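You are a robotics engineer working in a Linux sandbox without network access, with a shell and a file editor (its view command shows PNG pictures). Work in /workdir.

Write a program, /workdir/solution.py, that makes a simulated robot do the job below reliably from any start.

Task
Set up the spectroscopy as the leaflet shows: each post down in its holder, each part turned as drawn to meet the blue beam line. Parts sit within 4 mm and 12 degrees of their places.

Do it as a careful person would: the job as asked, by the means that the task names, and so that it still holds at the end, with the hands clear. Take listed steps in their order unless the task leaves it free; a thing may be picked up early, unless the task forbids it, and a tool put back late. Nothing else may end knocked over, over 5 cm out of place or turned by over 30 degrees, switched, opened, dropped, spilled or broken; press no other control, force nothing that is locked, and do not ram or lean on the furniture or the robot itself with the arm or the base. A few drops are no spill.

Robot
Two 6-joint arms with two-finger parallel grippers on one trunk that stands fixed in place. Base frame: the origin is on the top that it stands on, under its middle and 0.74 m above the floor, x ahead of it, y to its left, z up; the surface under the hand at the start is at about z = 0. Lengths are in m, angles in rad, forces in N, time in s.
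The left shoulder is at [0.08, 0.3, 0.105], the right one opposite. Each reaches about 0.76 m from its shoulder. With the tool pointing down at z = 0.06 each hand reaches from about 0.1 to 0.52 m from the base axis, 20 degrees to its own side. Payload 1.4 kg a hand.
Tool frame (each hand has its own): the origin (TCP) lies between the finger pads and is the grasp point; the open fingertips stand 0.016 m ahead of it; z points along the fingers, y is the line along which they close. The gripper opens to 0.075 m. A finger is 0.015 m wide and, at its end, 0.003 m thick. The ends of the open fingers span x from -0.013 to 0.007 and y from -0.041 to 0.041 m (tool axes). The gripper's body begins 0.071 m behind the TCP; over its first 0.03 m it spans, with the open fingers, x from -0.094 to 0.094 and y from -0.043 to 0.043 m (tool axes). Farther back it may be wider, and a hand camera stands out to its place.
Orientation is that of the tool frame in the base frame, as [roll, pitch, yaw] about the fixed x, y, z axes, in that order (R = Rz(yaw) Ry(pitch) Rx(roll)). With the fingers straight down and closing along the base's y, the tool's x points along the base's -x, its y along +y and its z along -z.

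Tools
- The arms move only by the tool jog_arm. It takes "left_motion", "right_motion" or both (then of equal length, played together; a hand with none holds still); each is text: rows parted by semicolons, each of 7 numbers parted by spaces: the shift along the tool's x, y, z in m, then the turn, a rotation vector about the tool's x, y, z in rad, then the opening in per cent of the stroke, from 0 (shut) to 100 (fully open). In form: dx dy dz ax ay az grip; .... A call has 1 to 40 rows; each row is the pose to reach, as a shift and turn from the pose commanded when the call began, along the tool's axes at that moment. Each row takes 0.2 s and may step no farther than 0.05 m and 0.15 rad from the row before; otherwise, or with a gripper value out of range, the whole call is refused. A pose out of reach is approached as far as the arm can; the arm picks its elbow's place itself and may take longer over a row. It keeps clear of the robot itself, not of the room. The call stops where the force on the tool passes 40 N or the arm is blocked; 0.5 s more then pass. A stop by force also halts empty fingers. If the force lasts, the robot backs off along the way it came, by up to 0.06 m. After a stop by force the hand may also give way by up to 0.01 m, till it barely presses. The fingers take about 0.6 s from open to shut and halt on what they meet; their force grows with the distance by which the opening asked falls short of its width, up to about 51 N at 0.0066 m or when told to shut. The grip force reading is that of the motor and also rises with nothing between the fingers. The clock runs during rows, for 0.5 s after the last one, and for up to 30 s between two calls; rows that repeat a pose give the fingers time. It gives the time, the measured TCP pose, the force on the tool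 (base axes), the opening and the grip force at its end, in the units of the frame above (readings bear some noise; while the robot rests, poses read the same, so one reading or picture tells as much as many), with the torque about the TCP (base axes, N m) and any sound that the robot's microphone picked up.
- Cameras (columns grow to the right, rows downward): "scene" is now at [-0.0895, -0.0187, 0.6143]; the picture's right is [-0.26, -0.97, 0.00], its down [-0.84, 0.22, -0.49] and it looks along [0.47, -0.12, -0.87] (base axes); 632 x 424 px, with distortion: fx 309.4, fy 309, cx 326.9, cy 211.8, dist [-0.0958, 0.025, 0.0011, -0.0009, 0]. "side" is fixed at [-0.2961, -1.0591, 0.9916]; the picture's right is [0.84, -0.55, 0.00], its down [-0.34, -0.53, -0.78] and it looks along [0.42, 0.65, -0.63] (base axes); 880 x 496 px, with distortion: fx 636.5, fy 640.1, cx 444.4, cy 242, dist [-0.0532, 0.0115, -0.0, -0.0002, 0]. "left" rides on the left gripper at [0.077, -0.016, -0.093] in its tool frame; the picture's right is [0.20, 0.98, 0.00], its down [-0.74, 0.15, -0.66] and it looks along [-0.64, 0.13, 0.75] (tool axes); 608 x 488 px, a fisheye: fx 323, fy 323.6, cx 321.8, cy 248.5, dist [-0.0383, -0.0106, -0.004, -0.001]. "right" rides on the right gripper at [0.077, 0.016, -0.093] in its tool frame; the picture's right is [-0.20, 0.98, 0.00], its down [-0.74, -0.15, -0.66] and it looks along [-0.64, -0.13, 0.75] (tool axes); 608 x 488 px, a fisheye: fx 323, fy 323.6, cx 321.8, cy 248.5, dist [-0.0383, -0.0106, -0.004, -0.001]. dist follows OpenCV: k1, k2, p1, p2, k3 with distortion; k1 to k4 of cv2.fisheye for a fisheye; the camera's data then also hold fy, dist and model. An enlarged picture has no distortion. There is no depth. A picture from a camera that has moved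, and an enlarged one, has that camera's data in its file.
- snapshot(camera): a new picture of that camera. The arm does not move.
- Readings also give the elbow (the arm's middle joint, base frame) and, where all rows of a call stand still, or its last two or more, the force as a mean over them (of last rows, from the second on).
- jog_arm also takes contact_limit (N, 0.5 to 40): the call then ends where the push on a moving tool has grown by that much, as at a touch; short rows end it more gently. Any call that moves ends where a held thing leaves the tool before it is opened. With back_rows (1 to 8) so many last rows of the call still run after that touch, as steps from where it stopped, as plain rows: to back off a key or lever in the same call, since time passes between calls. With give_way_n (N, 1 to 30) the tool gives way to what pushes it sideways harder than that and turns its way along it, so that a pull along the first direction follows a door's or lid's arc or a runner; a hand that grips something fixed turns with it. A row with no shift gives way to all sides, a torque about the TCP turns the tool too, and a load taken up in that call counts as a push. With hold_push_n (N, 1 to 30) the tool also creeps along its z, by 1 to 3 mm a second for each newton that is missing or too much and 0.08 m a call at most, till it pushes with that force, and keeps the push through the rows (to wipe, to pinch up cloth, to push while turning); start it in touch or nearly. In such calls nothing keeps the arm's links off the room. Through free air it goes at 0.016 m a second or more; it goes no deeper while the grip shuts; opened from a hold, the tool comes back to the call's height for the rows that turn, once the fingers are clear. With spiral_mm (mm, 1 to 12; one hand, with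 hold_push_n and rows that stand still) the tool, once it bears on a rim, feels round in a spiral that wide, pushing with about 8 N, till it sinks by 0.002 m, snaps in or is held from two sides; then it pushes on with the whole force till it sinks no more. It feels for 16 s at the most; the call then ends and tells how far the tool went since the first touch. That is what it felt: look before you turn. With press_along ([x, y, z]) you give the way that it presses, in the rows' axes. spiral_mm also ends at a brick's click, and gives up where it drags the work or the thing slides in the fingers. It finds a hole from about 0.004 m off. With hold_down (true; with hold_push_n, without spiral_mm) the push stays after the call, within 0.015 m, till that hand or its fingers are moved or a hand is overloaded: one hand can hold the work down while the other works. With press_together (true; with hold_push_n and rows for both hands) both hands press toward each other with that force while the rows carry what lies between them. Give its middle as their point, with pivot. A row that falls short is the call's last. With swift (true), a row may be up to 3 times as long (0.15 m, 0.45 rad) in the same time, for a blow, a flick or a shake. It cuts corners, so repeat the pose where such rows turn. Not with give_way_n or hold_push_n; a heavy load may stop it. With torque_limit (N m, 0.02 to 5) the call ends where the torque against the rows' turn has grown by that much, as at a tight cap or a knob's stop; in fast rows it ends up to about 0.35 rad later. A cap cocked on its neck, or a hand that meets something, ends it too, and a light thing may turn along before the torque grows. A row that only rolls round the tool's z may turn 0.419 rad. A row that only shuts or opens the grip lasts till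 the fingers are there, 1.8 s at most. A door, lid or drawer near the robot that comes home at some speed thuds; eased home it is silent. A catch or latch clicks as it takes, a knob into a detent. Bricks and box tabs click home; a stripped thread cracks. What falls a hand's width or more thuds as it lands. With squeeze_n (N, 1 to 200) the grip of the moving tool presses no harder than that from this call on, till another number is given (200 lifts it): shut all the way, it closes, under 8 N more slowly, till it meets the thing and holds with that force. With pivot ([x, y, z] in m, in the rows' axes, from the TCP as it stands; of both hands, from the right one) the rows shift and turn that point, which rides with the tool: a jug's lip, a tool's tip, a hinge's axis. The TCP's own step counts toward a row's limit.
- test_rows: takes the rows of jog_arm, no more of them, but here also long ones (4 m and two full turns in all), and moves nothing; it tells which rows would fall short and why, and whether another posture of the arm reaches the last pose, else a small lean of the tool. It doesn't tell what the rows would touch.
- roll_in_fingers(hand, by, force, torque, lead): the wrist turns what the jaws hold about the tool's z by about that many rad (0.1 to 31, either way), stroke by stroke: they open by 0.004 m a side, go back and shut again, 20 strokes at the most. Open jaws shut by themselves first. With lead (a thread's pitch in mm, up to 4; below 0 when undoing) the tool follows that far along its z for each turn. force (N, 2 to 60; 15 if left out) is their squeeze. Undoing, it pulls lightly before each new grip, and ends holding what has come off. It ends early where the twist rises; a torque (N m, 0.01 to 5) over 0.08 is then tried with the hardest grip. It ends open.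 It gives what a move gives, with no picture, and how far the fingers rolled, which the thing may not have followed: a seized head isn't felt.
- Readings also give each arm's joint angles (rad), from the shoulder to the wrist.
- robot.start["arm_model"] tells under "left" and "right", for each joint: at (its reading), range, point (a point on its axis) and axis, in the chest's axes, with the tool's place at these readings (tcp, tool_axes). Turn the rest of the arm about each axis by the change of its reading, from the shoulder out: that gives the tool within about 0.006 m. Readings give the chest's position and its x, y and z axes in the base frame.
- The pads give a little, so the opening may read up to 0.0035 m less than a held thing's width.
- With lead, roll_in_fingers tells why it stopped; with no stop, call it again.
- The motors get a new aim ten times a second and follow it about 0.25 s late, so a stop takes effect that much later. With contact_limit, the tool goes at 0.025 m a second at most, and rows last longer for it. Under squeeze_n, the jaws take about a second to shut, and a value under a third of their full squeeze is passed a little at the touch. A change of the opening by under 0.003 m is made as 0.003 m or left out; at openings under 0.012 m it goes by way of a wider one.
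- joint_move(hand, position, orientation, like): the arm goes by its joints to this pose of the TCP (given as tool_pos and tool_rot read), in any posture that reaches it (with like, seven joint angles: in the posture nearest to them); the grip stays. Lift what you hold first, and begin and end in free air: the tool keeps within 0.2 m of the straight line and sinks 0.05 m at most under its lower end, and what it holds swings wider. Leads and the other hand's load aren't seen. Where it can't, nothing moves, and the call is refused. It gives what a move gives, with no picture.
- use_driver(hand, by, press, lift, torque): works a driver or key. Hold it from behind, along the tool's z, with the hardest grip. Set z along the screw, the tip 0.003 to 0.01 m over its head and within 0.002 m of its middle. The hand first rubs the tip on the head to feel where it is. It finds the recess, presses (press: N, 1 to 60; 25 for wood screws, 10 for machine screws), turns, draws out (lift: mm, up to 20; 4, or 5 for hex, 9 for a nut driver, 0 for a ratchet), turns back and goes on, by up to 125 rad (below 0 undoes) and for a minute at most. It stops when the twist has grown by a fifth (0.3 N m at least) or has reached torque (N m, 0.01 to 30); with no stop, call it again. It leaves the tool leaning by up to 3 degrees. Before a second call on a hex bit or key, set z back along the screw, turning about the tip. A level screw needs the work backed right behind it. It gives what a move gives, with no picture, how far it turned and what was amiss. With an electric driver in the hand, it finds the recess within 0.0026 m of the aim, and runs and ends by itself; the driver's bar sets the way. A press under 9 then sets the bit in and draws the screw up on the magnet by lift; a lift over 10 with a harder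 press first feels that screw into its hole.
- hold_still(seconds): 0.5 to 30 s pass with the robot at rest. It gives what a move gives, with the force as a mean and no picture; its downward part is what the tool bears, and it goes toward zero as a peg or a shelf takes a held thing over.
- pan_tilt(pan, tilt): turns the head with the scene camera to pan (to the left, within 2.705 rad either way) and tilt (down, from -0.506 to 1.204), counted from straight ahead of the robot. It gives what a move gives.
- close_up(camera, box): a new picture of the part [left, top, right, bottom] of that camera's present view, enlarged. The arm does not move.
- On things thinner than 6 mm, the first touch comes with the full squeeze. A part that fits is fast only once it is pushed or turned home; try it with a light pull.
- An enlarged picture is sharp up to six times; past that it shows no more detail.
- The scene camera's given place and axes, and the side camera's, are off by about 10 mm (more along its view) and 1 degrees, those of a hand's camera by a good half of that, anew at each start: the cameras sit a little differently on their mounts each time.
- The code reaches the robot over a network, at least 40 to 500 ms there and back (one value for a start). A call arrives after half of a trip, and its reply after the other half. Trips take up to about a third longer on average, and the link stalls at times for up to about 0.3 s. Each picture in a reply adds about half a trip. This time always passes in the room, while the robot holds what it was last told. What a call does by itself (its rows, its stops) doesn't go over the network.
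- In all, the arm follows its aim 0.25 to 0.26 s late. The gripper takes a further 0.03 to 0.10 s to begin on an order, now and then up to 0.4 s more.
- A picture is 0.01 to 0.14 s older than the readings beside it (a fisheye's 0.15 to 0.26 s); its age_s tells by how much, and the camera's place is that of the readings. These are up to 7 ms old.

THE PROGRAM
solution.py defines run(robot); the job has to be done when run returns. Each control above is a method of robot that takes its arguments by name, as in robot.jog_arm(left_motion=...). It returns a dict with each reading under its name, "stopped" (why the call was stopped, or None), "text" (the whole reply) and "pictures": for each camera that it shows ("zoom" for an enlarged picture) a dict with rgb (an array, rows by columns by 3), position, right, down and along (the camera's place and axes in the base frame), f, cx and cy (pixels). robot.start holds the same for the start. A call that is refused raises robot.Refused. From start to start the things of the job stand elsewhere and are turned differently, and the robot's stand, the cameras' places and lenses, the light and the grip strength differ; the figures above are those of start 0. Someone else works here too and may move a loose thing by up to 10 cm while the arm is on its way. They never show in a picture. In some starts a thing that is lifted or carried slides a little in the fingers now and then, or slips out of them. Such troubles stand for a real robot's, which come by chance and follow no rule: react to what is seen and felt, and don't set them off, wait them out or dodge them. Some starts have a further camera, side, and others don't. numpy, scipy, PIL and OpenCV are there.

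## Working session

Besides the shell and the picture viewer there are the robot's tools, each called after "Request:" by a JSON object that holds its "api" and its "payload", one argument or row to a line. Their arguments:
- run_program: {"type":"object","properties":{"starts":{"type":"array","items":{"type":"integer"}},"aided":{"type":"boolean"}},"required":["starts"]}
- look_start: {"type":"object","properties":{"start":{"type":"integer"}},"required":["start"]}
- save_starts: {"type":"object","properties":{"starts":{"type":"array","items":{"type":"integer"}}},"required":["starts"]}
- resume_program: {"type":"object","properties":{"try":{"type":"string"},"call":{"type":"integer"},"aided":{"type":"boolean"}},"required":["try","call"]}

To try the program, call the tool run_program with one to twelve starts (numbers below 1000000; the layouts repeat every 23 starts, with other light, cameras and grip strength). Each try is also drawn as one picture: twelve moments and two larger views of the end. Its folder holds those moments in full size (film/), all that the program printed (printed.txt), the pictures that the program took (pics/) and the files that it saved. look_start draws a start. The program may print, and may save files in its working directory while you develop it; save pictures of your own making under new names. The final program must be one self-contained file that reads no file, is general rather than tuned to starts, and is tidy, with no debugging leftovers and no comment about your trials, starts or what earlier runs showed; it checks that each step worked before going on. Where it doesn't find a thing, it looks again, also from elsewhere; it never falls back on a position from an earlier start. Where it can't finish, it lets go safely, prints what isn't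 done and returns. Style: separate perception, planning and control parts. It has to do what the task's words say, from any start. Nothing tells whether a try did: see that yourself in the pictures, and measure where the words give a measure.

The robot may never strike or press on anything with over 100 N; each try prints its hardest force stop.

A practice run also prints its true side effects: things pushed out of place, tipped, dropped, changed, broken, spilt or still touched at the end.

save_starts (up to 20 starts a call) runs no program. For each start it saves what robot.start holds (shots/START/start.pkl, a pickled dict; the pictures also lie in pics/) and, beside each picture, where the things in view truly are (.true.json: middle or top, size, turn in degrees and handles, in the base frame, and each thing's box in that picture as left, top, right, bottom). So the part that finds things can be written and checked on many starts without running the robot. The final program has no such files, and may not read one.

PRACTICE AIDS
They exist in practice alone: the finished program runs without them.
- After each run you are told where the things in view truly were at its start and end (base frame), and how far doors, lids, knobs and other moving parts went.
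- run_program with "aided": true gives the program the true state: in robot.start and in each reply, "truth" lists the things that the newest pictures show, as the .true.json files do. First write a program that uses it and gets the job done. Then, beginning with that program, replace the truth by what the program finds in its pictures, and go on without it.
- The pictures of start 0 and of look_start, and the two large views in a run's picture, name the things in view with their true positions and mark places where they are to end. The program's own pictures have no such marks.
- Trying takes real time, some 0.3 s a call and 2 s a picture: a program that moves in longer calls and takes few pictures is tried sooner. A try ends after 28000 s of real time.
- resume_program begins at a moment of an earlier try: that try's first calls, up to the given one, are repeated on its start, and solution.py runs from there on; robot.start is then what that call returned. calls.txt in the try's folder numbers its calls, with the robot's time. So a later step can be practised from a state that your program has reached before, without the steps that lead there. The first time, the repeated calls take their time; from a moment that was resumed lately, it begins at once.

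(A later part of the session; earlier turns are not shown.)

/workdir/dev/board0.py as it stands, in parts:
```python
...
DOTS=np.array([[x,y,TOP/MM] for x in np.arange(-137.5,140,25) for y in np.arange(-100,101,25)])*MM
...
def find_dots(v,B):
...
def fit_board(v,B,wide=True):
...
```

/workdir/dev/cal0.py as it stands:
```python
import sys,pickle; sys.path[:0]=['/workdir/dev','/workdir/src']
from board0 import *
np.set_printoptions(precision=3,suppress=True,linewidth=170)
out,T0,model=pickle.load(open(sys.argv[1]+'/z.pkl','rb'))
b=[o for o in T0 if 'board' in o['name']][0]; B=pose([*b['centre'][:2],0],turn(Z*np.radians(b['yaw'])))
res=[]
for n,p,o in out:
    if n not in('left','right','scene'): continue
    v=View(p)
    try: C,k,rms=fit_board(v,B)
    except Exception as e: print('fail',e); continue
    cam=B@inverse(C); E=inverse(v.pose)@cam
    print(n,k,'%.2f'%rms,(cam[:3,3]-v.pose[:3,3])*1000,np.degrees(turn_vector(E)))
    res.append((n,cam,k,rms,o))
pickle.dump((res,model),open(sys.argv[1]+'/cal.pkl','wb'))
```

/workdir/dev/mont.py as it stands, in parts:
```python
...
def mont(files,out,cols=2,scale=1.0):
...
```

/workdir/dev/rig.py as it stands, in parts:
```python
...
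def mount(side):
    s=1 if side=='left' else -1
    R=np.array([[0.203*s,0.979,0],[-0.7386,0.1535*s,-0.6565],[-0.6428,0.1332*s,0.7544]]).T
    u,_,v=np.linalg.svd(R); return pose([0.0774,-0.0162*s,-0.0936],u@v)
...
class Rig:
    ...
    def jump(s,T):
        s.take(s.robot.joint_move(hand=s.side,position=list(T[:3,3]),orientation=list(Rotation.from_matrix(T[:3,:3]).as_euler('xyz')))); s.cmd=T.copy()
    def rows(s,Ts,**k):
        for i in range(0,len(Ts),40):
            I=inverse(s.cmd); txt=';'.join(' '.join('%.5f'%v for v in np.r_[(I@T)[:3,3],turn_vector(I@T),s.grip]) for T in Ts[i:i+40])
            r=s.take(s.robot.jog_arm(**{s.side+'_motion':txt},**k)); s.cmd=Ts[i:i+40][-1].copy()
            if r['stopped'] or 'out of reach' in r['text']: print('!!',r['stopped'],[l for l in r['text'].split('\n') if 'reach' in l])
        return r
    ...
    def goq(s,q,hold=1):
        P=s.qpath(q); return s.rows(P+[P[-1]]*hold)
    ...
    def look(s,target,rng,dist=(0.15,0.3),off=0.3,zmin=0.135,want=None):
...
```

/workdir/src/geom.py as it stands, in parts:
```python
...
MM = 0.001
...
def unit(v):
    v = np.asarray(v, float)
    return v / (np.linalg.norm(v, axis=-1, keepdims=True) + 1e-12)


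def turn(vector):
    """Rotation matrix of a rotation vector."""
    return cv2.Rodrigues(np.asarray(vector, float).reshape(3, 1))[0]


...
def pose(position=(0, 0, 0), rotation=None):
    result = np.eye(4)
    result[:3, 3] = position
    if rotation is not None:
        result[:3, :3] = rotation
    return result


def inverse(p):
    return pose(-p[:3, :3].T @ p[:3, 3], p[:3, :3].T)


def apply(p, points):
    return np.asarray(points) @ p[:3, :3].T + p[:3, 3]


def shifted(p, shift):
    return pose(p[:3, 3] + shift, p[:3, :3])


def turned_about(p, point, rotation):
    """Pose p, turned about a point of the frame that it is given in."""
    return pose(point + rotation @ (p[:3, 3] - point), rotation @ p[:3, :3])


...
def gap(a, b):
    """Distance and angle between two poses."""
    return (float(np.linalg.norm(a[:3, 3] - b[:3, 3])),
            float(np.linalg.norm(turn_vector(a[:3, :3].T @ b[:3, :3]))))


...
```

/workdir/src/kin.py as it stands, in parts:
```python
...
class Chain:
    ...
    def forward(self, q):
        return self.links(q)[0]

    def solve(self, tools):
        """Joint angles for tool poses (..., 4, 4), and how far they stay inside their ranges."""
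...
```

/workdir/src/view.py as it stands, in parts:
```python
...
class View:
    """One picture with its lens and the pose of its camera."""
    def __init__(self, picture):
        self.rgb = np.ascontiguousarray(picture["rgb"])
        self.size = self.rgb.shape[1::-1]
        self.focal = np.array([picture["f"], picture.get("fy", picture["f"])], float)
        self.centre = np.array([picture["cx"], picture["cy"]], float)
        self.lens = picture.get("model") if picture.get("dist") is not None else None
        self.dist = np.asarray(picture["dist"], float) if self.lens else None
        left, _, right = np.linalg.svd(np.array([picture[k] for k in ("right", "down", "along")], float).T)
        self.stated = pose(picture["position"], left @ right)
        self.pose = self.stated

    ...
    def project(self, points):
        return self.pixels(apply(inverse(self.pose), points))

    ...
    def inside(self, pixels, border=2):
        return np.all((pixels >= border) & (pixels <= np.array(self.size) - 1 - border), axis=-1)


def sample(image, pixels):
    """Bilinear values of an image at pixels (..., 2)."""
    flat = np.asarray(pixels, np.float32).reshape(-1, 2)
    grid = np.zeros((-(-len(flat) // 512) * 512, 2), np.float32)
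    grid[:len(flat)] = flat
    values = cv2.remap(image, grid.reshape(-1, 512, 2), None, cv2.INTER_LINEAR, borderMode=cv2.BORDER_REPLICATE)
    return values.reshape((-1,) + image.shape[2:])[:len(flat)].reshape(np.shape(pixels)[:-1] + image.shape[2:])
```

```bash
cd /workdir
python3 - <<'E'
import sys,pickle; sys.path[:0]=['/workdir/dev','/workdir/src']
from board0 import *
np.set_printoptions(precision=4,suppress=True,linewidth=170)
out,T0,model=pickle.load(open('runs/007_start22/z.pkl','rb'))
b=T0[0]; B=pose([*b['centre'][:2],0],turn(Z*np.radians(b['yaw'])))
v=View(out[0][1]); C,k,r=fit_board(v,B); cam=B@inverse(C)
for n,p,o in out[:6]:
    v=View(p); v.pose=cam; D=find_dots(v,B); u=v.project(apply(B,DOTS)); d,i=cKDTree(D).query(u); k=d<5
    e=D[i[k]]-u[k]; A=np.c_[np.ones(k.sum()),(u[k]-np.array(v.size)/2)/100]; x=np.linalg.lstsq(A,e,rcond=None)[0]
    print(v.size,v.focal,v.centre,k.sum(),x.T.ravel(),np.std(e-A@x))
E
```

```text
(632, 424) [360.9 360.4] [326.9 211.8] 87 [-0.0018 -0.0113  0.0085 -0.0004  0.0024  0.0051] 0.05932272271024474
(632, 421) [855.8 855.8] [342.5 217.7] 91 [ 0.6353  0.0738  0.0033  0.5469 -0.0136 -0.1168] 0.12480527636384157
(632, 421) [2050.6 2050.6] [579.7 431.1] 24 [ 2.0928  0.0101 -0.018   2.2131 -0.0214 -0.1764] 0.13729330556671526
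(632, 421) [2055.7 2055.7] [176.9 431.1] 25 [ 2.3207  0.107   0.0118  2.139   0.0018 -0.2116] 0.1749145258416931
(632, 421) [2055.7 2055.7] [580.1  28.2] 28 [ 1.9409  0.126  -0.025   1.8824  0.0092 -0.1295] 0.21863590160601928
(632, 421) [2059. 2059.] [176.7  28.1] 29 [ 2.2977  0.1111 -0.0125  2.0529  0.0059 -0.1089] 0.20094761680093387
```

```bash
cd /workdir; sed -i 's|self.centre = np.array(\[picture\["cx"\], picture\["cy"\]\], float)|self.centre = np.array([picture["cx"], picture["cy"]], float) - 0.5|' src/view.py
python3 - <<'E'
import sys,pickle; sys.path[:0]=['/workdir/dev','/workdir/src']
from board0 import *
np.set_printoptions(precision=4,suppress=True,linewidth=170)
out,T0,model=pickle.load(open('runs/007_start22/z.pkl','rb'))
b=T0[0]; B=pose([*b['centre'][:2],0],turn(Z*np.radians(b['yaw'])))
v=View(out[0][1]); C,k,r=fit_board(v,B); cam=B@inverse(C)
for n,p,o in out[:6]:
    v=View(p); v.pose=cam; D=find_dots(v,B); u=v.project(apply(B,DOTS)); d,i=cKDTree(D).query(u); k=d<5
    e=D[i[k]]-u[k]; A=np.c_[np.ones(k.sum()),(u[k]-np.array(v.size)/2)/100]; x=np.linalg.lstsq(A,e,rcond=None)[0]
    print(v.size,v.focal,v.centre,k.sum(),x.T.ravel(),np.std(e-A@x))
E
cat > solution.py <<'E'
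import sys; sys.path[:0]=['/workdir/dev','/workdir/src']
from rig import *
import pickle
def zoom(robot,h,v,P,pad=25):
    u=v.project(P); lo=u.min(0)-pad; hi=u.max(0)+pad; c=(lo+hi)/2; w=max(hi[0]-lo[0],(hi[1]-lo[1])*1.25)/2
    box=[int(max(0,c[0]-w)),int(max(0,c[1]-w*.8)),int(min(607,c[0]+w)),int(min(487,c[1]+w*.8))]
    return robot.close_up(camera=h,box=box)['pictures']['zoom']
def run(robot):
    rng=np.random.default_rng(1); out=[]
    A={h:Rig(robot,h) for h in('left','right')}
    T0=robot.start['truth']; b=[o for o in T0 if 'board' in o['name']][0]
    park={}
    for h,a in A.items():
        a.jump(a.chain.forward(np.array([a.q[0],0.1,1.3,1.3,1.57,0]))); park[h]=np.array([-1.4,-0.3,1.6,1.4,1.57,0]); a.goq(park[h])
    robot.pan_tilt(pan=0,tilt=1.05)
    p=robot.snapshot(camera='scene')['pictures']['scene']; out.append(('scene',p,None))
    for h,a in A.items():
        def go(q):
            a.goq(q,hold=2)
            if gap(a.read,a.cmd)[0]>0.015 or 'out of reach' in a.r['text']: a.cmd=a.read.copy()
        def info(**k): return dict(q=a.q,read=a.read,cmd=a.cmd,width=a.width,**k)
        for k in range(10):
            q=a.look(np.array(b['centre'])+rng.uniform(-.08,.08,3)*[1,1,0],rng,dist=(0.17,0.33),off=0.45)
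            go(q); p=robot.snapshot(camera=h)['pictures'][h]; out.append((h,p,info()))
        for o in T0:
            if any(w in o['name'] for w in('board','stand','rest','leaf')) or (o['centre'][1]>0)!=(h=='left'): continue
            c=np.array(o['centre'])
            for k in range(5):
                az=k*2*np.pi/5+rng.uniform(-.3,.3); want=unit([np.cos(az),np.sin(az),0.9])
                q=None
                for w in (want,None):
                    if q is None: q=a.look(c,rng,dist=(0.14,0.24),off=0.25,zmin=0.125,want=w)
                if q is None: continue
                go(q); p=robot.snapshot(camera=h)['pictures'][h]; r=np.linalg.norm(o['size'])/2*0.8
                out.append(('part',zoom(robot,h,View(p),c+r*np.r_[np.eye(3),-np.eye(3)]),info(o=o,hand=h,full=p)))
        go(np.array([a.q[0],0.0,1.2,1.3,1.57,0]))
        go(np.array([-1.0,0.0,1.7,1.45,1.57,0]))
        for g in (100,70,40,15,0,100):
            a.grip=g; a.rows([a.cmd]*5); p=robot.snapshot(camera=h)['pictures'][h]
            out.append(('finger',robot.close_up(camera=h,box=[130,110,530,430])['pictures']['zoom'],info(hand=h,full=p)))
        go(park[h])
    pickle.dump((out,T0,robot.start['arm_model']),open('z.pkl','wb'))
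E
```

```text
(632, 424) [360.9 360.4] [326.4 211.3] 87 [-0.0009 -0.0101  0.0042  0.0024 -0.0072  0.0017] 0.0589398699316351
(632, 421) [855.8 855.8] [342.  217.2] 91 [-0.0536  0.08    0.0014 -0.1387 -0.0269 -0.1231] 0.12485767847084862
(632, 421) [2050.6 2050.6] [579.2 430.6] 24 [-0.3518  0.0635 -0.0145 -0.1898 -0.0003 -0.1267] 0.14053617569449595
(632, 421) [2055.7 2055.7] [176.4 430.6] 25 [-0.0202  0.1005  0.0097 -0.2294  0.0106 -0.1634] 0.1669073172537137
(632, 421) [2055.7 2055.7] [579.6  27.7] 28 [-0.4679  0.1544 -0.0171 -0.426  -0.0032 -0.1471] 0.20402971769376493
(632, 421) [2059. 2059.] [176.2  27.6] 30 [-0.0578  0.1057  0.0008 -0.4908 -0.0802 -0.2426] 0.520783672313632
```

Request:
{"api": "run_program", "payload": {
  "starts": [11],
  "aided": true
}}

```text
start 11: the program ran to its end; ended at 479 s after 214 calls; force stops 0; side effects: none; picture: runs/008_start11/film.png
truly, at the start (base frame, m): spectroscopy breadboard middle [0.296, -0.033, 0.028], turned -3.0 degrees; cell cradle middle [0.168, 0.238, 0.036], turned 36.0 degrees; red mirror middle [0.189, 0.35, 0.022], turned 169.0 degrees; cube table middle [0.397, 0.347, 0.035], turned 166.0 degrees; red mirror middle [0.19, -0.241, 0.022], turned 103.0 degrees; green detector middle [0.476, -0.196, 0.053], turned 58.0 degrees; blue collimator middle [0.571, 0.272, 0.046], turned -67.0 degrees; gold waveplate middle [0.332, 0.13, 0.048], turned 179.0 degrees; black iris middle [0.174, -0.327, 0.051], turned 173.0 degrees; red mirror middle [0.197, -0.46, 0.022], turned 4.0 degrees; polarising cube middle [0.534, -0.433, 0.01], turned -9.0 degrees; vapour cell middle [0.36, -0.563, 0.013], turned 96.0 degrees; heater jacket middle [0.366, -0.431, 0.016], turned -15.0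 degrees; optics stand middle [0.375, 0.235, 0.013], turned -90.0 degrees; cell rest middle [0.29, -0.325, 0.007], turned -90.0 degrees; optics stand middle [0.408, -0.317, 0.013], turned -90.0 degrees
truly, at the end (base frame, m): spectroscopy breadboard middle [0.296, -0.033, 0.028], turned -3.0 degrees; cell cradle middle [0.168, 0.238, 0.036], turned 36.0 degrees; red mirror middle [0.189, 0.35, 0.022], turned 169.0 degrees; cube table middle [0.397, 0.347, 0.035], turned 166.0 degrees; red mirror middle [0.19, -0.241, 0.022], turned 103.0 degrees; green detector middle [0.476, -0.196, 0.053], turned 58.0 degrees; blue collimator middle [0.571, 0.272, 0.046], turned -67.0 degrees; gold waveplate middle [0.332, 0.13, 0.048], turned 179.0 degrees; black iris middle [0.174, -0.327, 0.051], turned 173.0 degrees; red mirror middle [0.197, -0.46, 0.022], turned 4.0 degrees; polarising cube middle [0.534, -0.433, 0.01], turned -9.0 degrees; vapour cell middle [0.36, -0.563, 0.013], turned 96.0 degrees; heater jacket middle [0.366, -0.431, 0.016], turned -15.0 degrees; cell rest middle [0.29, -0.325, 0.007], turned -90.0 degrees; optics stand middle [0.408, -0.317, 0.013], turned -90.0 degrees
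```

```bash
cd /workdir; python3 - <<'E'
import pickle,sys,cv2
sys.path[:0]=['dev','src']; from mont import mont; from rig import *
out,T0,_=pickle.load(open('runs/008_start11/z.pkl','rb'))
P=[(p,o) for n,p,o in out if n=='part']
print([(i,o['o']['name'][-6:],int(p['f'])) for i,(p,o) in enumerate(P)],P[0][0]['rgb'].shape)
mont([p['rgb'][:,:,::-1] for p,o in P if 'mirror' in o['o']['name']][:12],'/tmp/a.png',4,0.8)
mont([p['rgb'][:,:,::-1] for n,p,o in out if n=='finger'][:5]+[[o for n,p,o in out if n=='finger'][6]['full']['rgb'][:,:,::-1]],'/tmp/b.png',3,1)
E
```

```text
[(0, 'cradle', 619), (1, 'cradle', 780), (2, 'cradle', 915), (3, 'cradle', 688), (4, 'mirror', 654), (5, 'mirror', 783), (6, 'mirror', 805), (7, 'mirror', 859), (8, ' table', 1081), (9, ' table', 1046), (10, ' table', 1230), (11, ' table', 1319), (12, ' table', 1211), (13, 'imator', 723), (14, 'imator', 857), (15, 'imator', 1004), (16, 'imator', 914), (17, 'imator', 951), (18, 'eplate', 1043), (19, 'eplate', 940), (20, 'eplate', 859), (21, 'eplate', 1043), (22, 'eplate', 974), (23, 'mirror', 792), (24, 'mirror', 796), (25, 'mirror', 854), (26, 'tector', 947), (27, 'tector', 963), (28, 'tector', 996), (29, 'tector', 1013), (30, 'tector', 993), (31, 'k iris', 691), (32, 'k iris', 949), (33, 'k iris', 904), (34, 'k iris', 751), (35, 'k iris', 775), (36, 'mirror', 807), (37, 'mirror', 733), (38, 'mirror', 800), (39, 'mirror', 842), (40, 'mirror', 753), (41, 'r cell', 919)] (608, 608, 3)
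```

View /tmp/a.png

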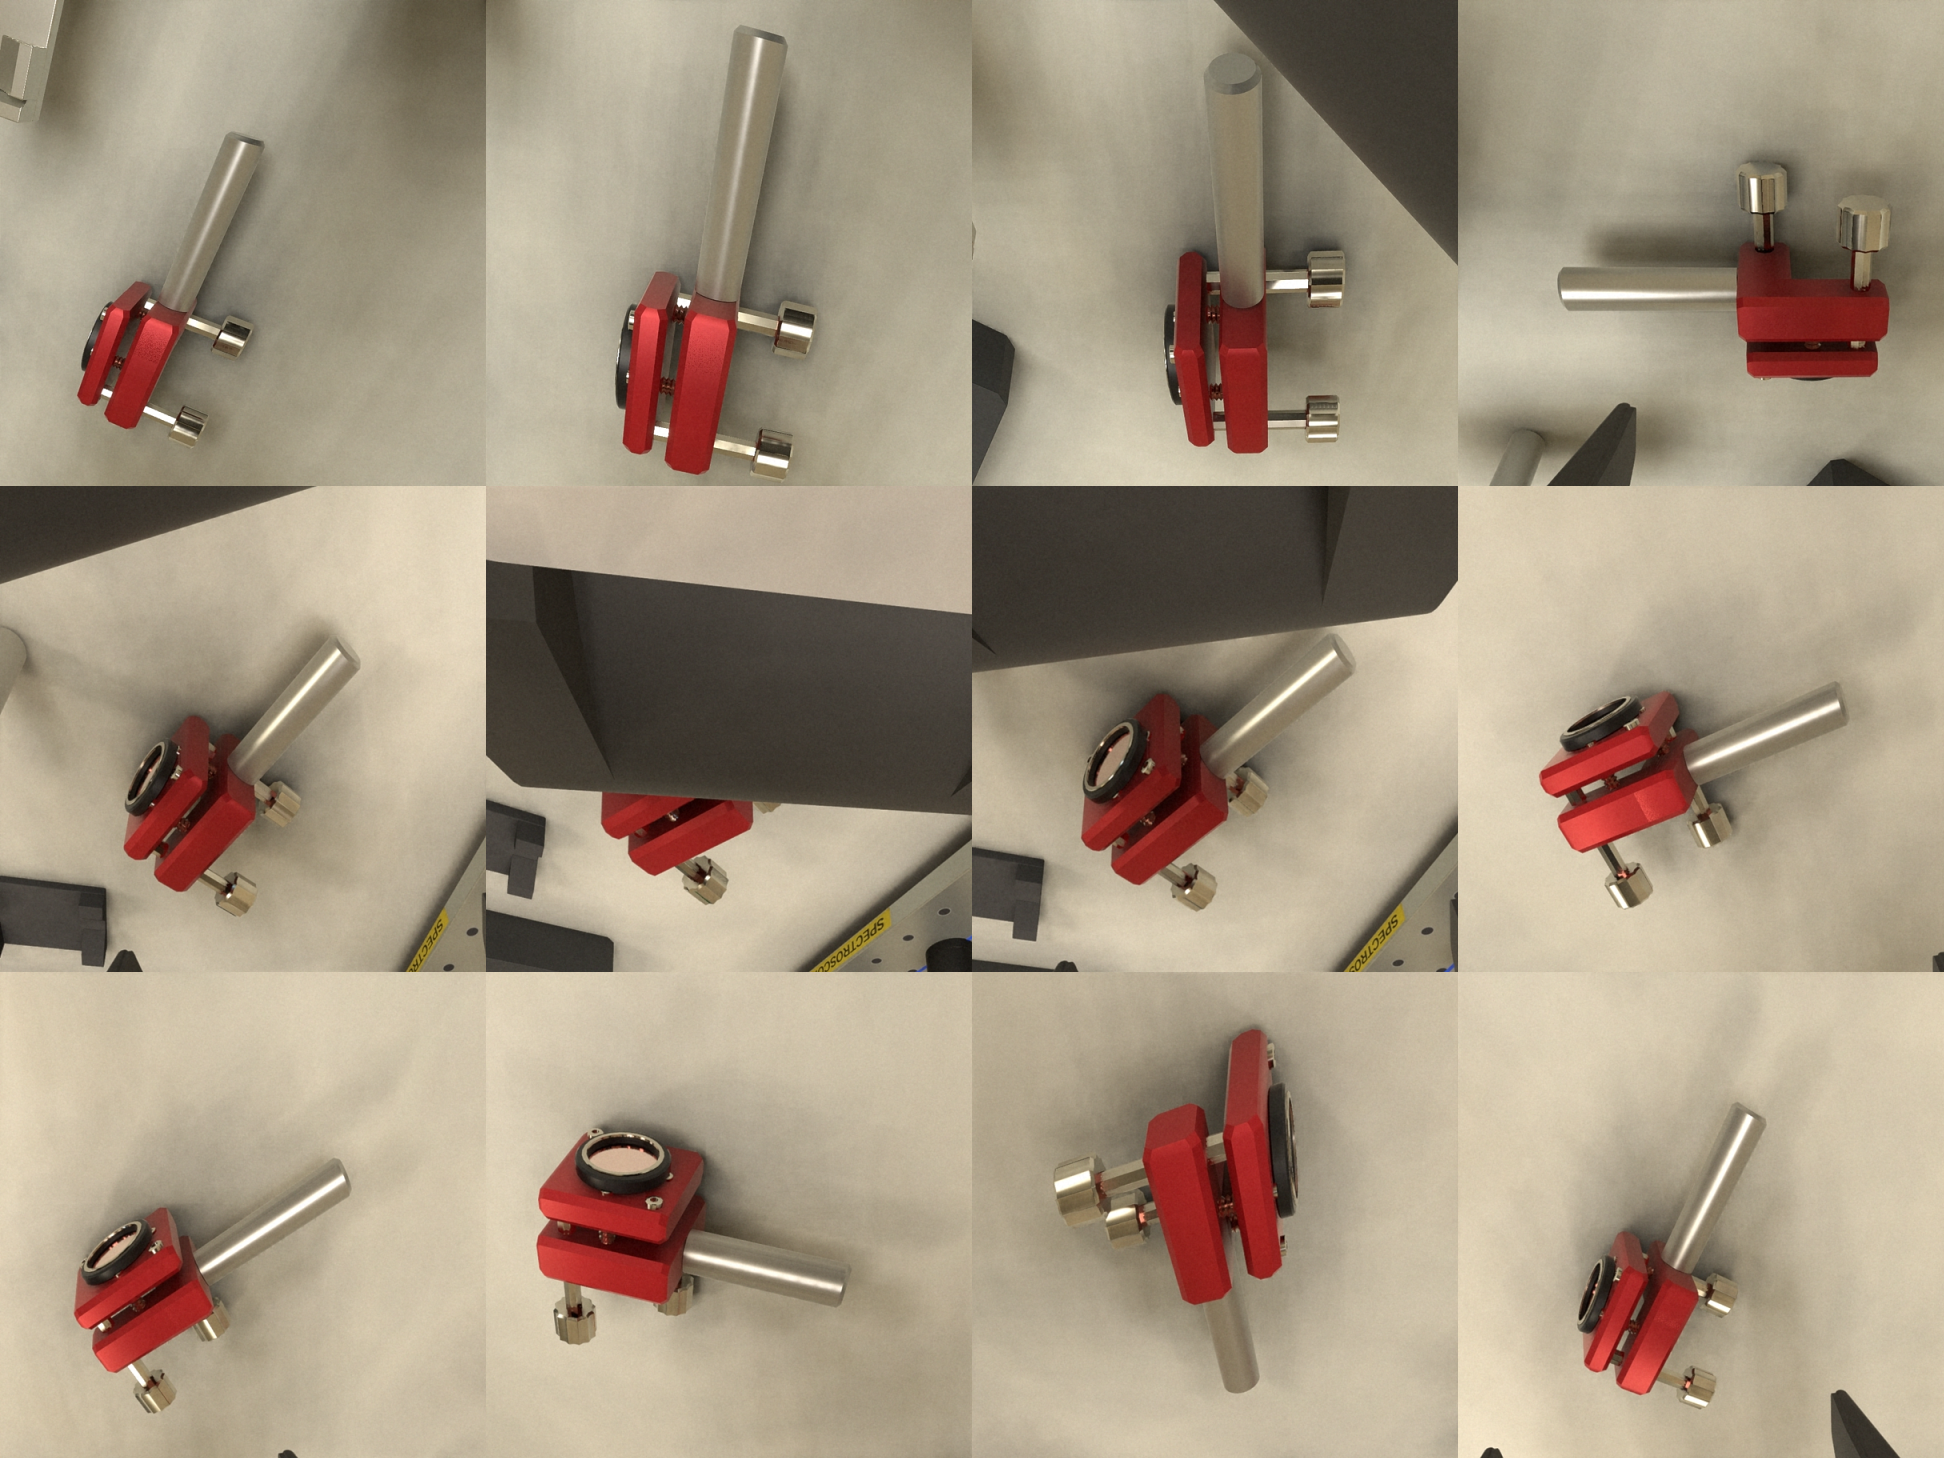

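View /tmp/b.png

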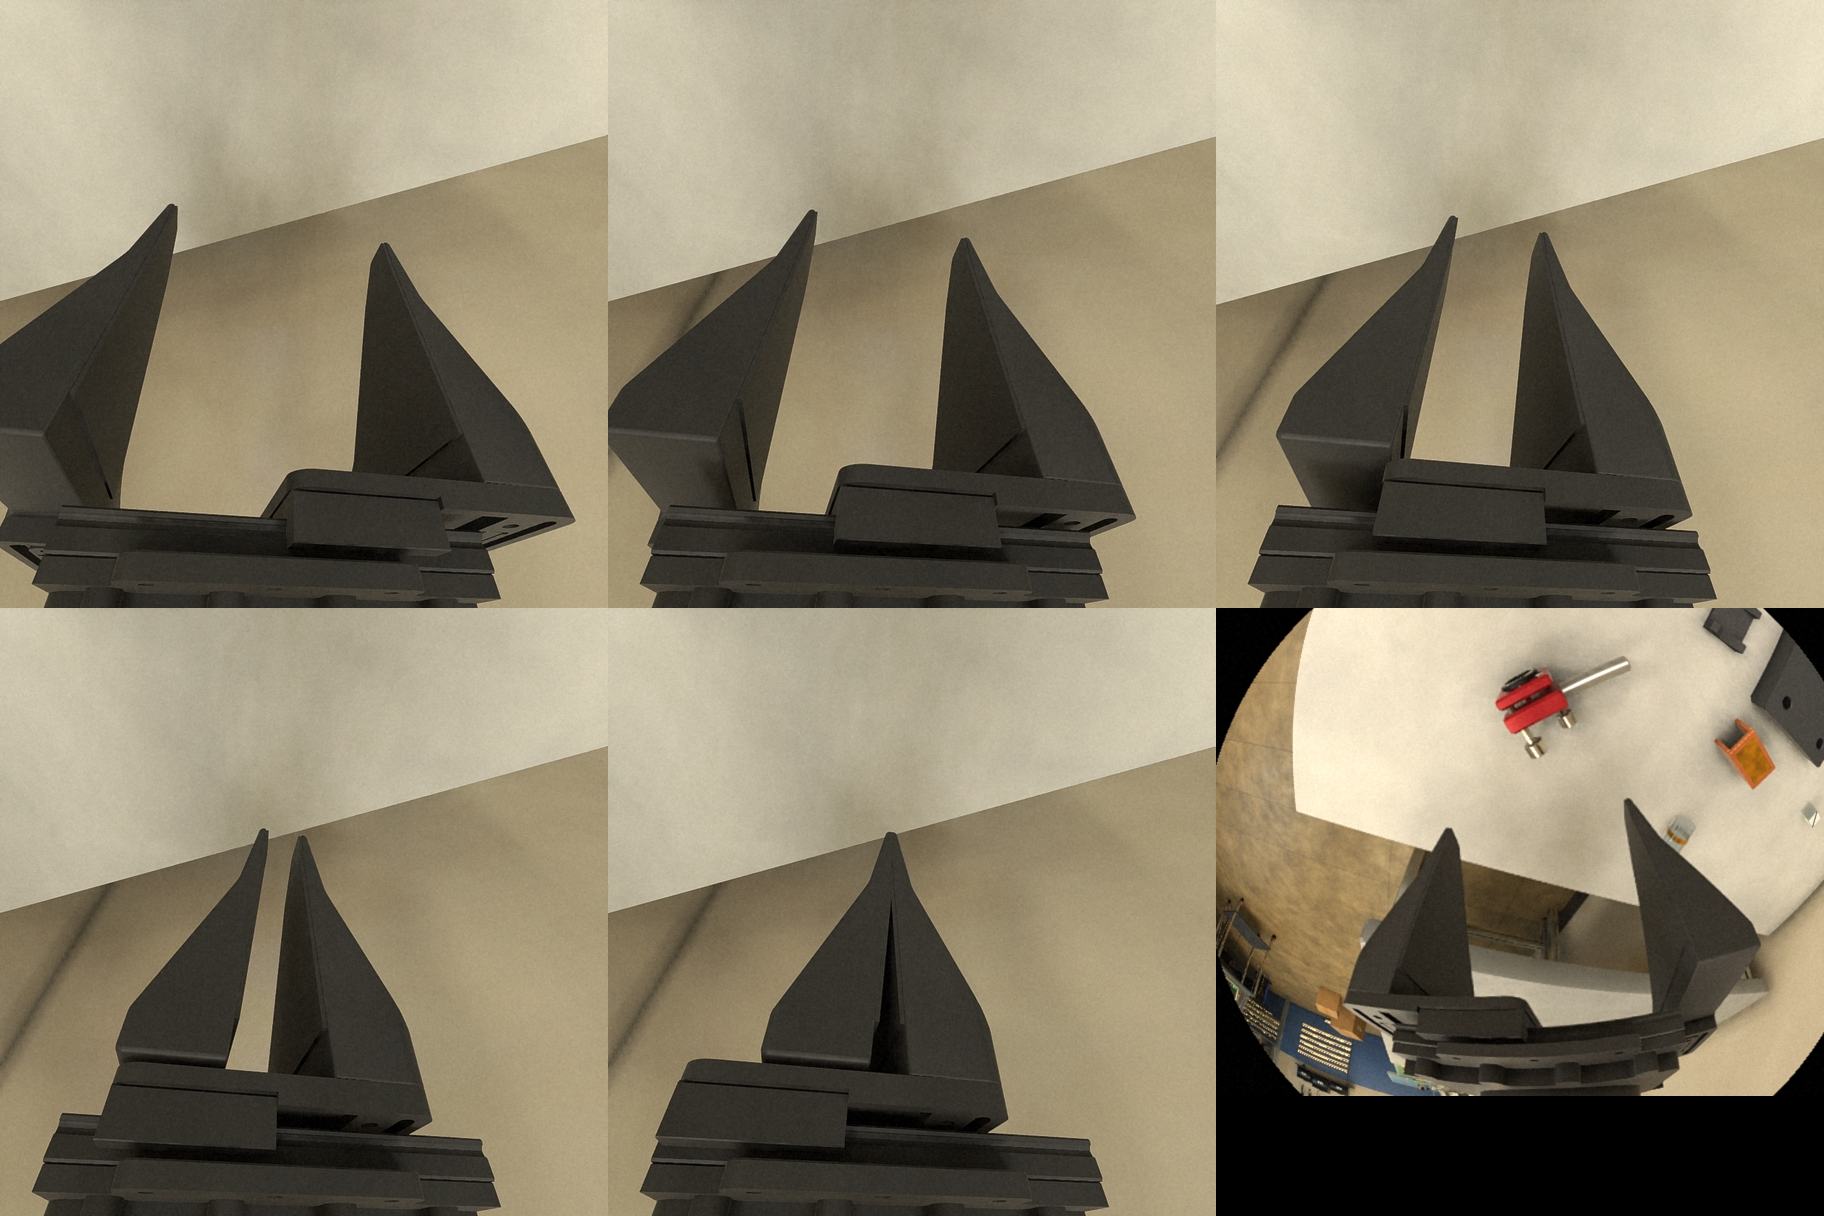

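```bash
cd /workdir; cat > src/shape.py <<'E'
from geom import *
from scipy.spatial import ConvexHull
#--
# ======================================================================
# Shapes: unions of convex pieces, with points on their edges and faces
# ======================================================================

def block(xs, ys, zs, paint, bevel=0.0):
    """A box between the given limits in mm, with bevelled edges."""
    middle = np.mean([xs, ys, zs], axis=1)
    half = np.ptp([xs, ys, zs], axis=1) / 2
    signs = np.array([[a, b, c] for a in (-1, 1) for b in (-1, 1) for c in (-1, 1)])
    corners = [middle + signs * (half - bevel * (1 - axis)) for axis in np.eye(3)]
    return np.unique(np.concatenate(corners), axis=0) * MM, paint


def circle(axis, centre, level, radius, sides=24):
    """Points in mm round an axis (0, 1 or 2); centre holds the two other coordinates."""
    angles = (np.arange(sides) + 0.5) * 2 * np.pi / sides
    flat = np.asarray(centre) + radius * np.c_[np.cos(angles), np.sin(angles)]
    return np.insert(flat, axis, level, axis=1)


def rod(axis, centre, ends, radius, paint, bevel=(0.0, 0.0), sides=24):
    rings = [circle(axis, centre, level, r, sides) for level, r in
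             ((ends[0], radius - bevel[0]), (ends[0] + bevel[0], radius),
              (ends[1] - bevel[1], radius), (ends[1], radius - bevel[1]))]
    return np.unique(np.concatenate(rings), axis=0) * MM, paint


def solid(corners, paint):
    return np.array(corners, float) * MM, paint


def outline(corners, normal, paint=None):
    """A closed line drawn on a face that has the given normal."""
    return np.array(corners, float) * MM, np.array(normal, float), paint


class Shape:
    def __init__(self, pieces, outlines=(), spacing=2.0 * MM):
        self.pieces = pieces
        self.corners = np.concatenate([corners for corners, _ in pieces])
        self.low, self.high = self.corners.min(0), self.corners.max(0)
        self.middle = (self.low + self.high) / 2
        self.radius = np.linalg.norm(self.corners - self.middle, axis=1).max()
        hulls = [ConvexHull(corners) for corners, _ in pieces]
        planes = [np.unique(np.round(hull.equations, 6), axis=0) for hull in hulls]
        self.planes = np.concatenate(planes)
        self.first_plane = np.cumsum([0] + [len(p) for p in planes[:-1]])
        self._find_edges(hulls, outlines, spacing)
        self._find_skin(hulls, 1.5 * spacing)
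        self.glances = {}

    def depths(self, points):
        """How far points lie outside each piece (below zero: inside)."""
        return np.maximum.reduceat(points @ self.planes[:, :3].T + self.planes[:, 3], self.first_plane, axis=-1)

    def _find_edges(self, hulls, outlines, spacing):
        lines = []
        for number, hull in enumerate(hulls):
            for face, neighbours in enumerate(hull.neighbors):
                for corner, other in enumerate(neighbours):
                    a, b = hull.equations[face, :3], hull.equations[other, :3]
                    if other > face and a @ b < 0.9999:
                        ends = hull.points[np.delete(hull.simplices[face], corner)]
                        lines.append((*ends, a, b, a @ b < 0.88, self.pieces[number][1], number))
        for corners, normal, paint in outlines:
            for a, b in zip(corners, np.roll(corners, -1, axis=0)):
                lines.append((a, b, normal, normal, True, paint, -1))
        rows, rest = [], 0.5
        for a, b, *details in lines:
            rest += np.linalg.norm(b - a) / spacing
            count, rest = int(rest), rest % 1
            rows += [(a + (b - a) * (i + 0.5) / count, unit(b - a), *details) for i in range(count)]
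        at, along, first, second, crease, paint, owner = (np.array(column) for column in zip(*rows))
        others = np.arange(len(hulls)) != owner[:, None]
        keep = ~((self.depths(at) < -0.1 * MM) & others).any(1)
        alike = others & (np.array([p for _, p in self.pieces], object) == paint[:, None]) & (owner >= 0)[:, None]
        for a, b in ((first, second), (second, first)):
            beyond = unit(b - a * (a * b).sum(1, keepdims=True))
            keep &= ~((self.depths(at + 0.4 * MM * beyond - 0.1 * MM * a) < 0) & alike).any(1)
        self.edge, self.edge_along, self.crease = at[keep], along[keep], crease[keep]
        self.edge_faces = np.stack([first[keep], second[keep]], 1)
        self.edge_paint = np.array([PAINTS.index(p) if p else 0 for p in paint[keep]])
        self.edge_sharp = np.where((owner < 0) | ((first * second).sum(1) < 0.3), 1.0, 0.4)[keep]

    def _find_skin(self, hulls, spacing):
        random, found = np.random.default_rng(0), []
        for hull, (_, paint) in zip(hulls, self.pieces):
            triangles = hull.points[hull.simplices]
            areas = np.linalg.norm(np.cross(*(triangles[:, 1:] - triangles[:, :1]).swapaxes(0, 1)), axis=1) / 2
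            count = int(areas.sum() / spacing ** 2) + 1
            faces = np.searchsorted(np.cumsum(areas), (np.arange(count) + 0.5) * areas.sum() / count)
            points = np.einsum("nk,nkd->nd", random.dirichlet([1, 1, 1], count), triangles[faces])
            found.append(np.c_[points, hull.equations[faces, :3], np.full(count, PAINTS.index(paint))])
        found = np.concatenate(found)
        found = found[self.depths(found[:, :3] + 0.2 * MM * found[:, 3:6]).min(1) > 0]
        self.skin, self.skin_normal, self.skin_paint = found[:, :3], found[:, 3:6], found[:, 6].astype(int)

    def hides(self, points, eye, grown=-0.15 * MM):
        """Which of the points the shape hides from an eye (all in its own frame)."""
        planes = self.planes.astype(np.float32)
        start = points.astype(np.float32) @ planes[:, :3].T + (planes[:, 3] - np.float32(grown))
        end = planes[:, :3] @ eye.astype(np.float32) + (planes[:, 3] - np.float32(grown))
        with np.errstate(divide="ignore", invalid="ignore"):
            share = start / (start - end)
        enter = np.where(start > 0, np.where(end > 0, 2, share), 0)
        leave = np.where((start <= 0) & (end > 0), share, 1)
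        return (np.maximum.reduceat(enter, self.first_plane, axis=1)
                < np.minimum.reduceat(leave, self.first_plane, axis=1)).any(1)

    def seen_edges(self, eye):
        """Numbers of the edge points that an eye sees, and which of them lie on a contour."""
        facing = np.einsum("nkd,nd->nk", self.edge_faces, eye - self.edge) > 0
        contour = facing[:, 0] != facing[:, 1]
        numbers = np.flatnonzero(contour | (self.crease & facing[:, 0]))
        numbers = numbers[~self.hides(self.edge[numbers], eye)]
        return numbers, contour[numbers]

    def seen_skin(self, eye):
        slant = (self.skin_normal * unit(eye - self.skin)).sum(1)
        numbers = np.flatnonzero(slant > 0.1)
        numbers = numbers[~self.hides(self.skin[numbers], eye)]
        return numbers, slant[numbers]


PAINTS = ("grey", "steel", "black", "red", "orange", "gold", "green", "blue", "purple", "glass")
E
cat > src/fit.py <<'E'
from view import *
from shape import *
#--
def edge_tensor(rgb, blur):
    """Products of the colour gradients, summed over the channels, and the picture's noise level."""
    image = cv2.GaussianBlur(np.log(rgb.astype(np.float32) + 25), (0, 0), blur)
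    grey = image.mean(2, keepdims=True)
    image = grey + 1.5 * (image - grey)
    dx, dy = (cv2.Scharr(image, -1, *way, scale=blur / 32) for way in ((1, 0), (0, 1)))
    tensor = np.stack([(dx * dx).sum(2), (dx * dy).sum(2), (dy * dy).sum(2)], -1)
    strength = (tensor[..., 0] + tensor[..., 2])[::3, ::3]
    return tensor, float(np.sqrt(np.median(strength[strength > 1e-9]))) if strength.max() > 1e-9 else 0.0


def across(tensor, nx, ny):
    """Strength of an edge whose normal is (nx, ny)."""
    normal = tensor[..., 0] * nx * nx + 2 * tensor[..., 1] * nx * ny + tensor[..., 2] * ny * ny
    return np.sqrt(np.maximum(3.5 * normal - 2.5 * (tensor[..., 0] + tensor[..., 2]), 0))


def edge_matches(view, shape, where, reach, blockers=()):
    """For each edge point in sight: the nearest edges of the picture along its normal."""
    if not hasattr(view,'tensor'): view.tensor, view.noise = edge_tensor(view.rgb, 1.0)
    eye = apply(inverse(where), view.pose[:3, 3])
    numbers, contour = shape.seen_edges(eye)
    points = apply(where, shape.edge[numbers])
    pixels = view.project(points)
    tangent = view.project(points + MM * shape.edge_along[numbers] @ where[:3, :3].T) - pixels
    scale = view.focal[0] * MM / np.linalg.norm(points - view.pose[:3, 3], axis=1)
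    length = np.minimum(np.linalg.norm(tangent, axis=1) / scale, 1)
    keep = view.inside(pixels) & (length > 0.2)
    for other, other_pose in blockers:
        back = inverse(other_pose)
        keep[keep] = ~other.hides(apply(back, points[keep]), apply(back, view.pose[:3, 3]), grown=1.0 * MM)
    numbers, contour, pixels = numbers[keep], contour[keep], pixels[keep]
    normal = unit(tangent[keep])[:, ::-1] * (1, -1)
    steps = np.arange(-np.ceil(reach) - 1, np.ceil(reach) + 1.1, 1.0)
    spots = pixels[:, None] + steps[:, None] * normal[:, None]
    profile = across(sample(view.tensor, spots), normal[:, :1], normal[:, 1:])
    before, here, after = profile[:, :-2], profile[:, 1:-1], profile[:, 2:]
    peak = np.where((here > before) & (here >= after), here, 0)
    offset = steps[1:-1] + np.clip(0.5 * (after - before) / np.maximum(2 * here - before - after, 1e-9), -0.5, 0.5)
    floor = 1.5 * view.noise + 0.004
    peak = np.maximum(peak - floor, 0)
    weight = length[keep] * np.where(contour, 1.0, 0.6 * shape.edge_sharp[numbers])
    return dict(number=numbers, pixel=pixels, normal=normal, offset=offset, weight=weight, contour=contour,
                clear=peak / (peak + floor), strong=peak / (peak + 0.08))


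def fit_pose(shape, where, views, reaches=(12, 8, 5, 3, 2), prior=None, blockers=(), rounds=3):
    """Moves a shape till its edges lie on those of the pictures."""
    for reach in reaches:
        matches = [(view, edge_matches(view, shape, where, reach, blockers)) for view in views]
        for _ in range(rounds):
            centre = apply(where, shape.middle)
            matrix, vector = np.diag([1e2] * 3 + [0.3] * 3), np.zeros(6)
            for view, m in matches:
                points = apply(where, shape.edge[m["number"]])
                pixels = view.project(points)
                slope = np.stack([((view.project(points + 1e-4 * axis) - pixels) * m["normal"]).sum(1) / 1e-4
                                  for axis in np.eye(3)], 1)
                slope = np.c_[slope, np.cross(points - centre, slope)]
                miss = m["offset"] - ((pixels - m["pixel"]) * m["normal"]).sum(1, keepdims=True)
                spread = reach / 2.5
                vote = (m["clear"] * (0.15 + m["strong"]) * np.exp(-0.5 * (miss / spread) ** 2)) ** 2
                total = vote.sum(1) + 1e-12
                weight = m["weight"] * np.sqrt(total) / (np.sqrt(total) + 0.15) / (1 + spread ** 2)
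                matrix += slope.T @ (slope * weight[:, None])
                vector += slope.T @ (weight * (vote * miss).sum(1) / total)
            if prior is not None:
                slope, miss = prior(where, centre)
                matrix, vector = matrix + slope.T @ slope, vector - slope.T @ miss
            step = np.linalg.solve(matrix, vector)
            where = shifted(turned_about(where, centre, turn(step[3:])), step[:3])
    return where
E
python3 - <<'E'
import pickle,sys,cv2
sys.path[:0]=['dev','src']; from mont import mont; from rig import *
out,T0,_=pickle.load(open('runs/008_start11/z.pkl','rb'))
P=[(p,o) for n,p,o in out if n=='part']
mont([P[i][0]['rgb'][:,:,::-1] for i in (0,1,2,3,10,11,15,16,18,21,27,29,32,33,30,41)],'/tmp/a.png',4,0.8)
E
```

```text
(no output)
```

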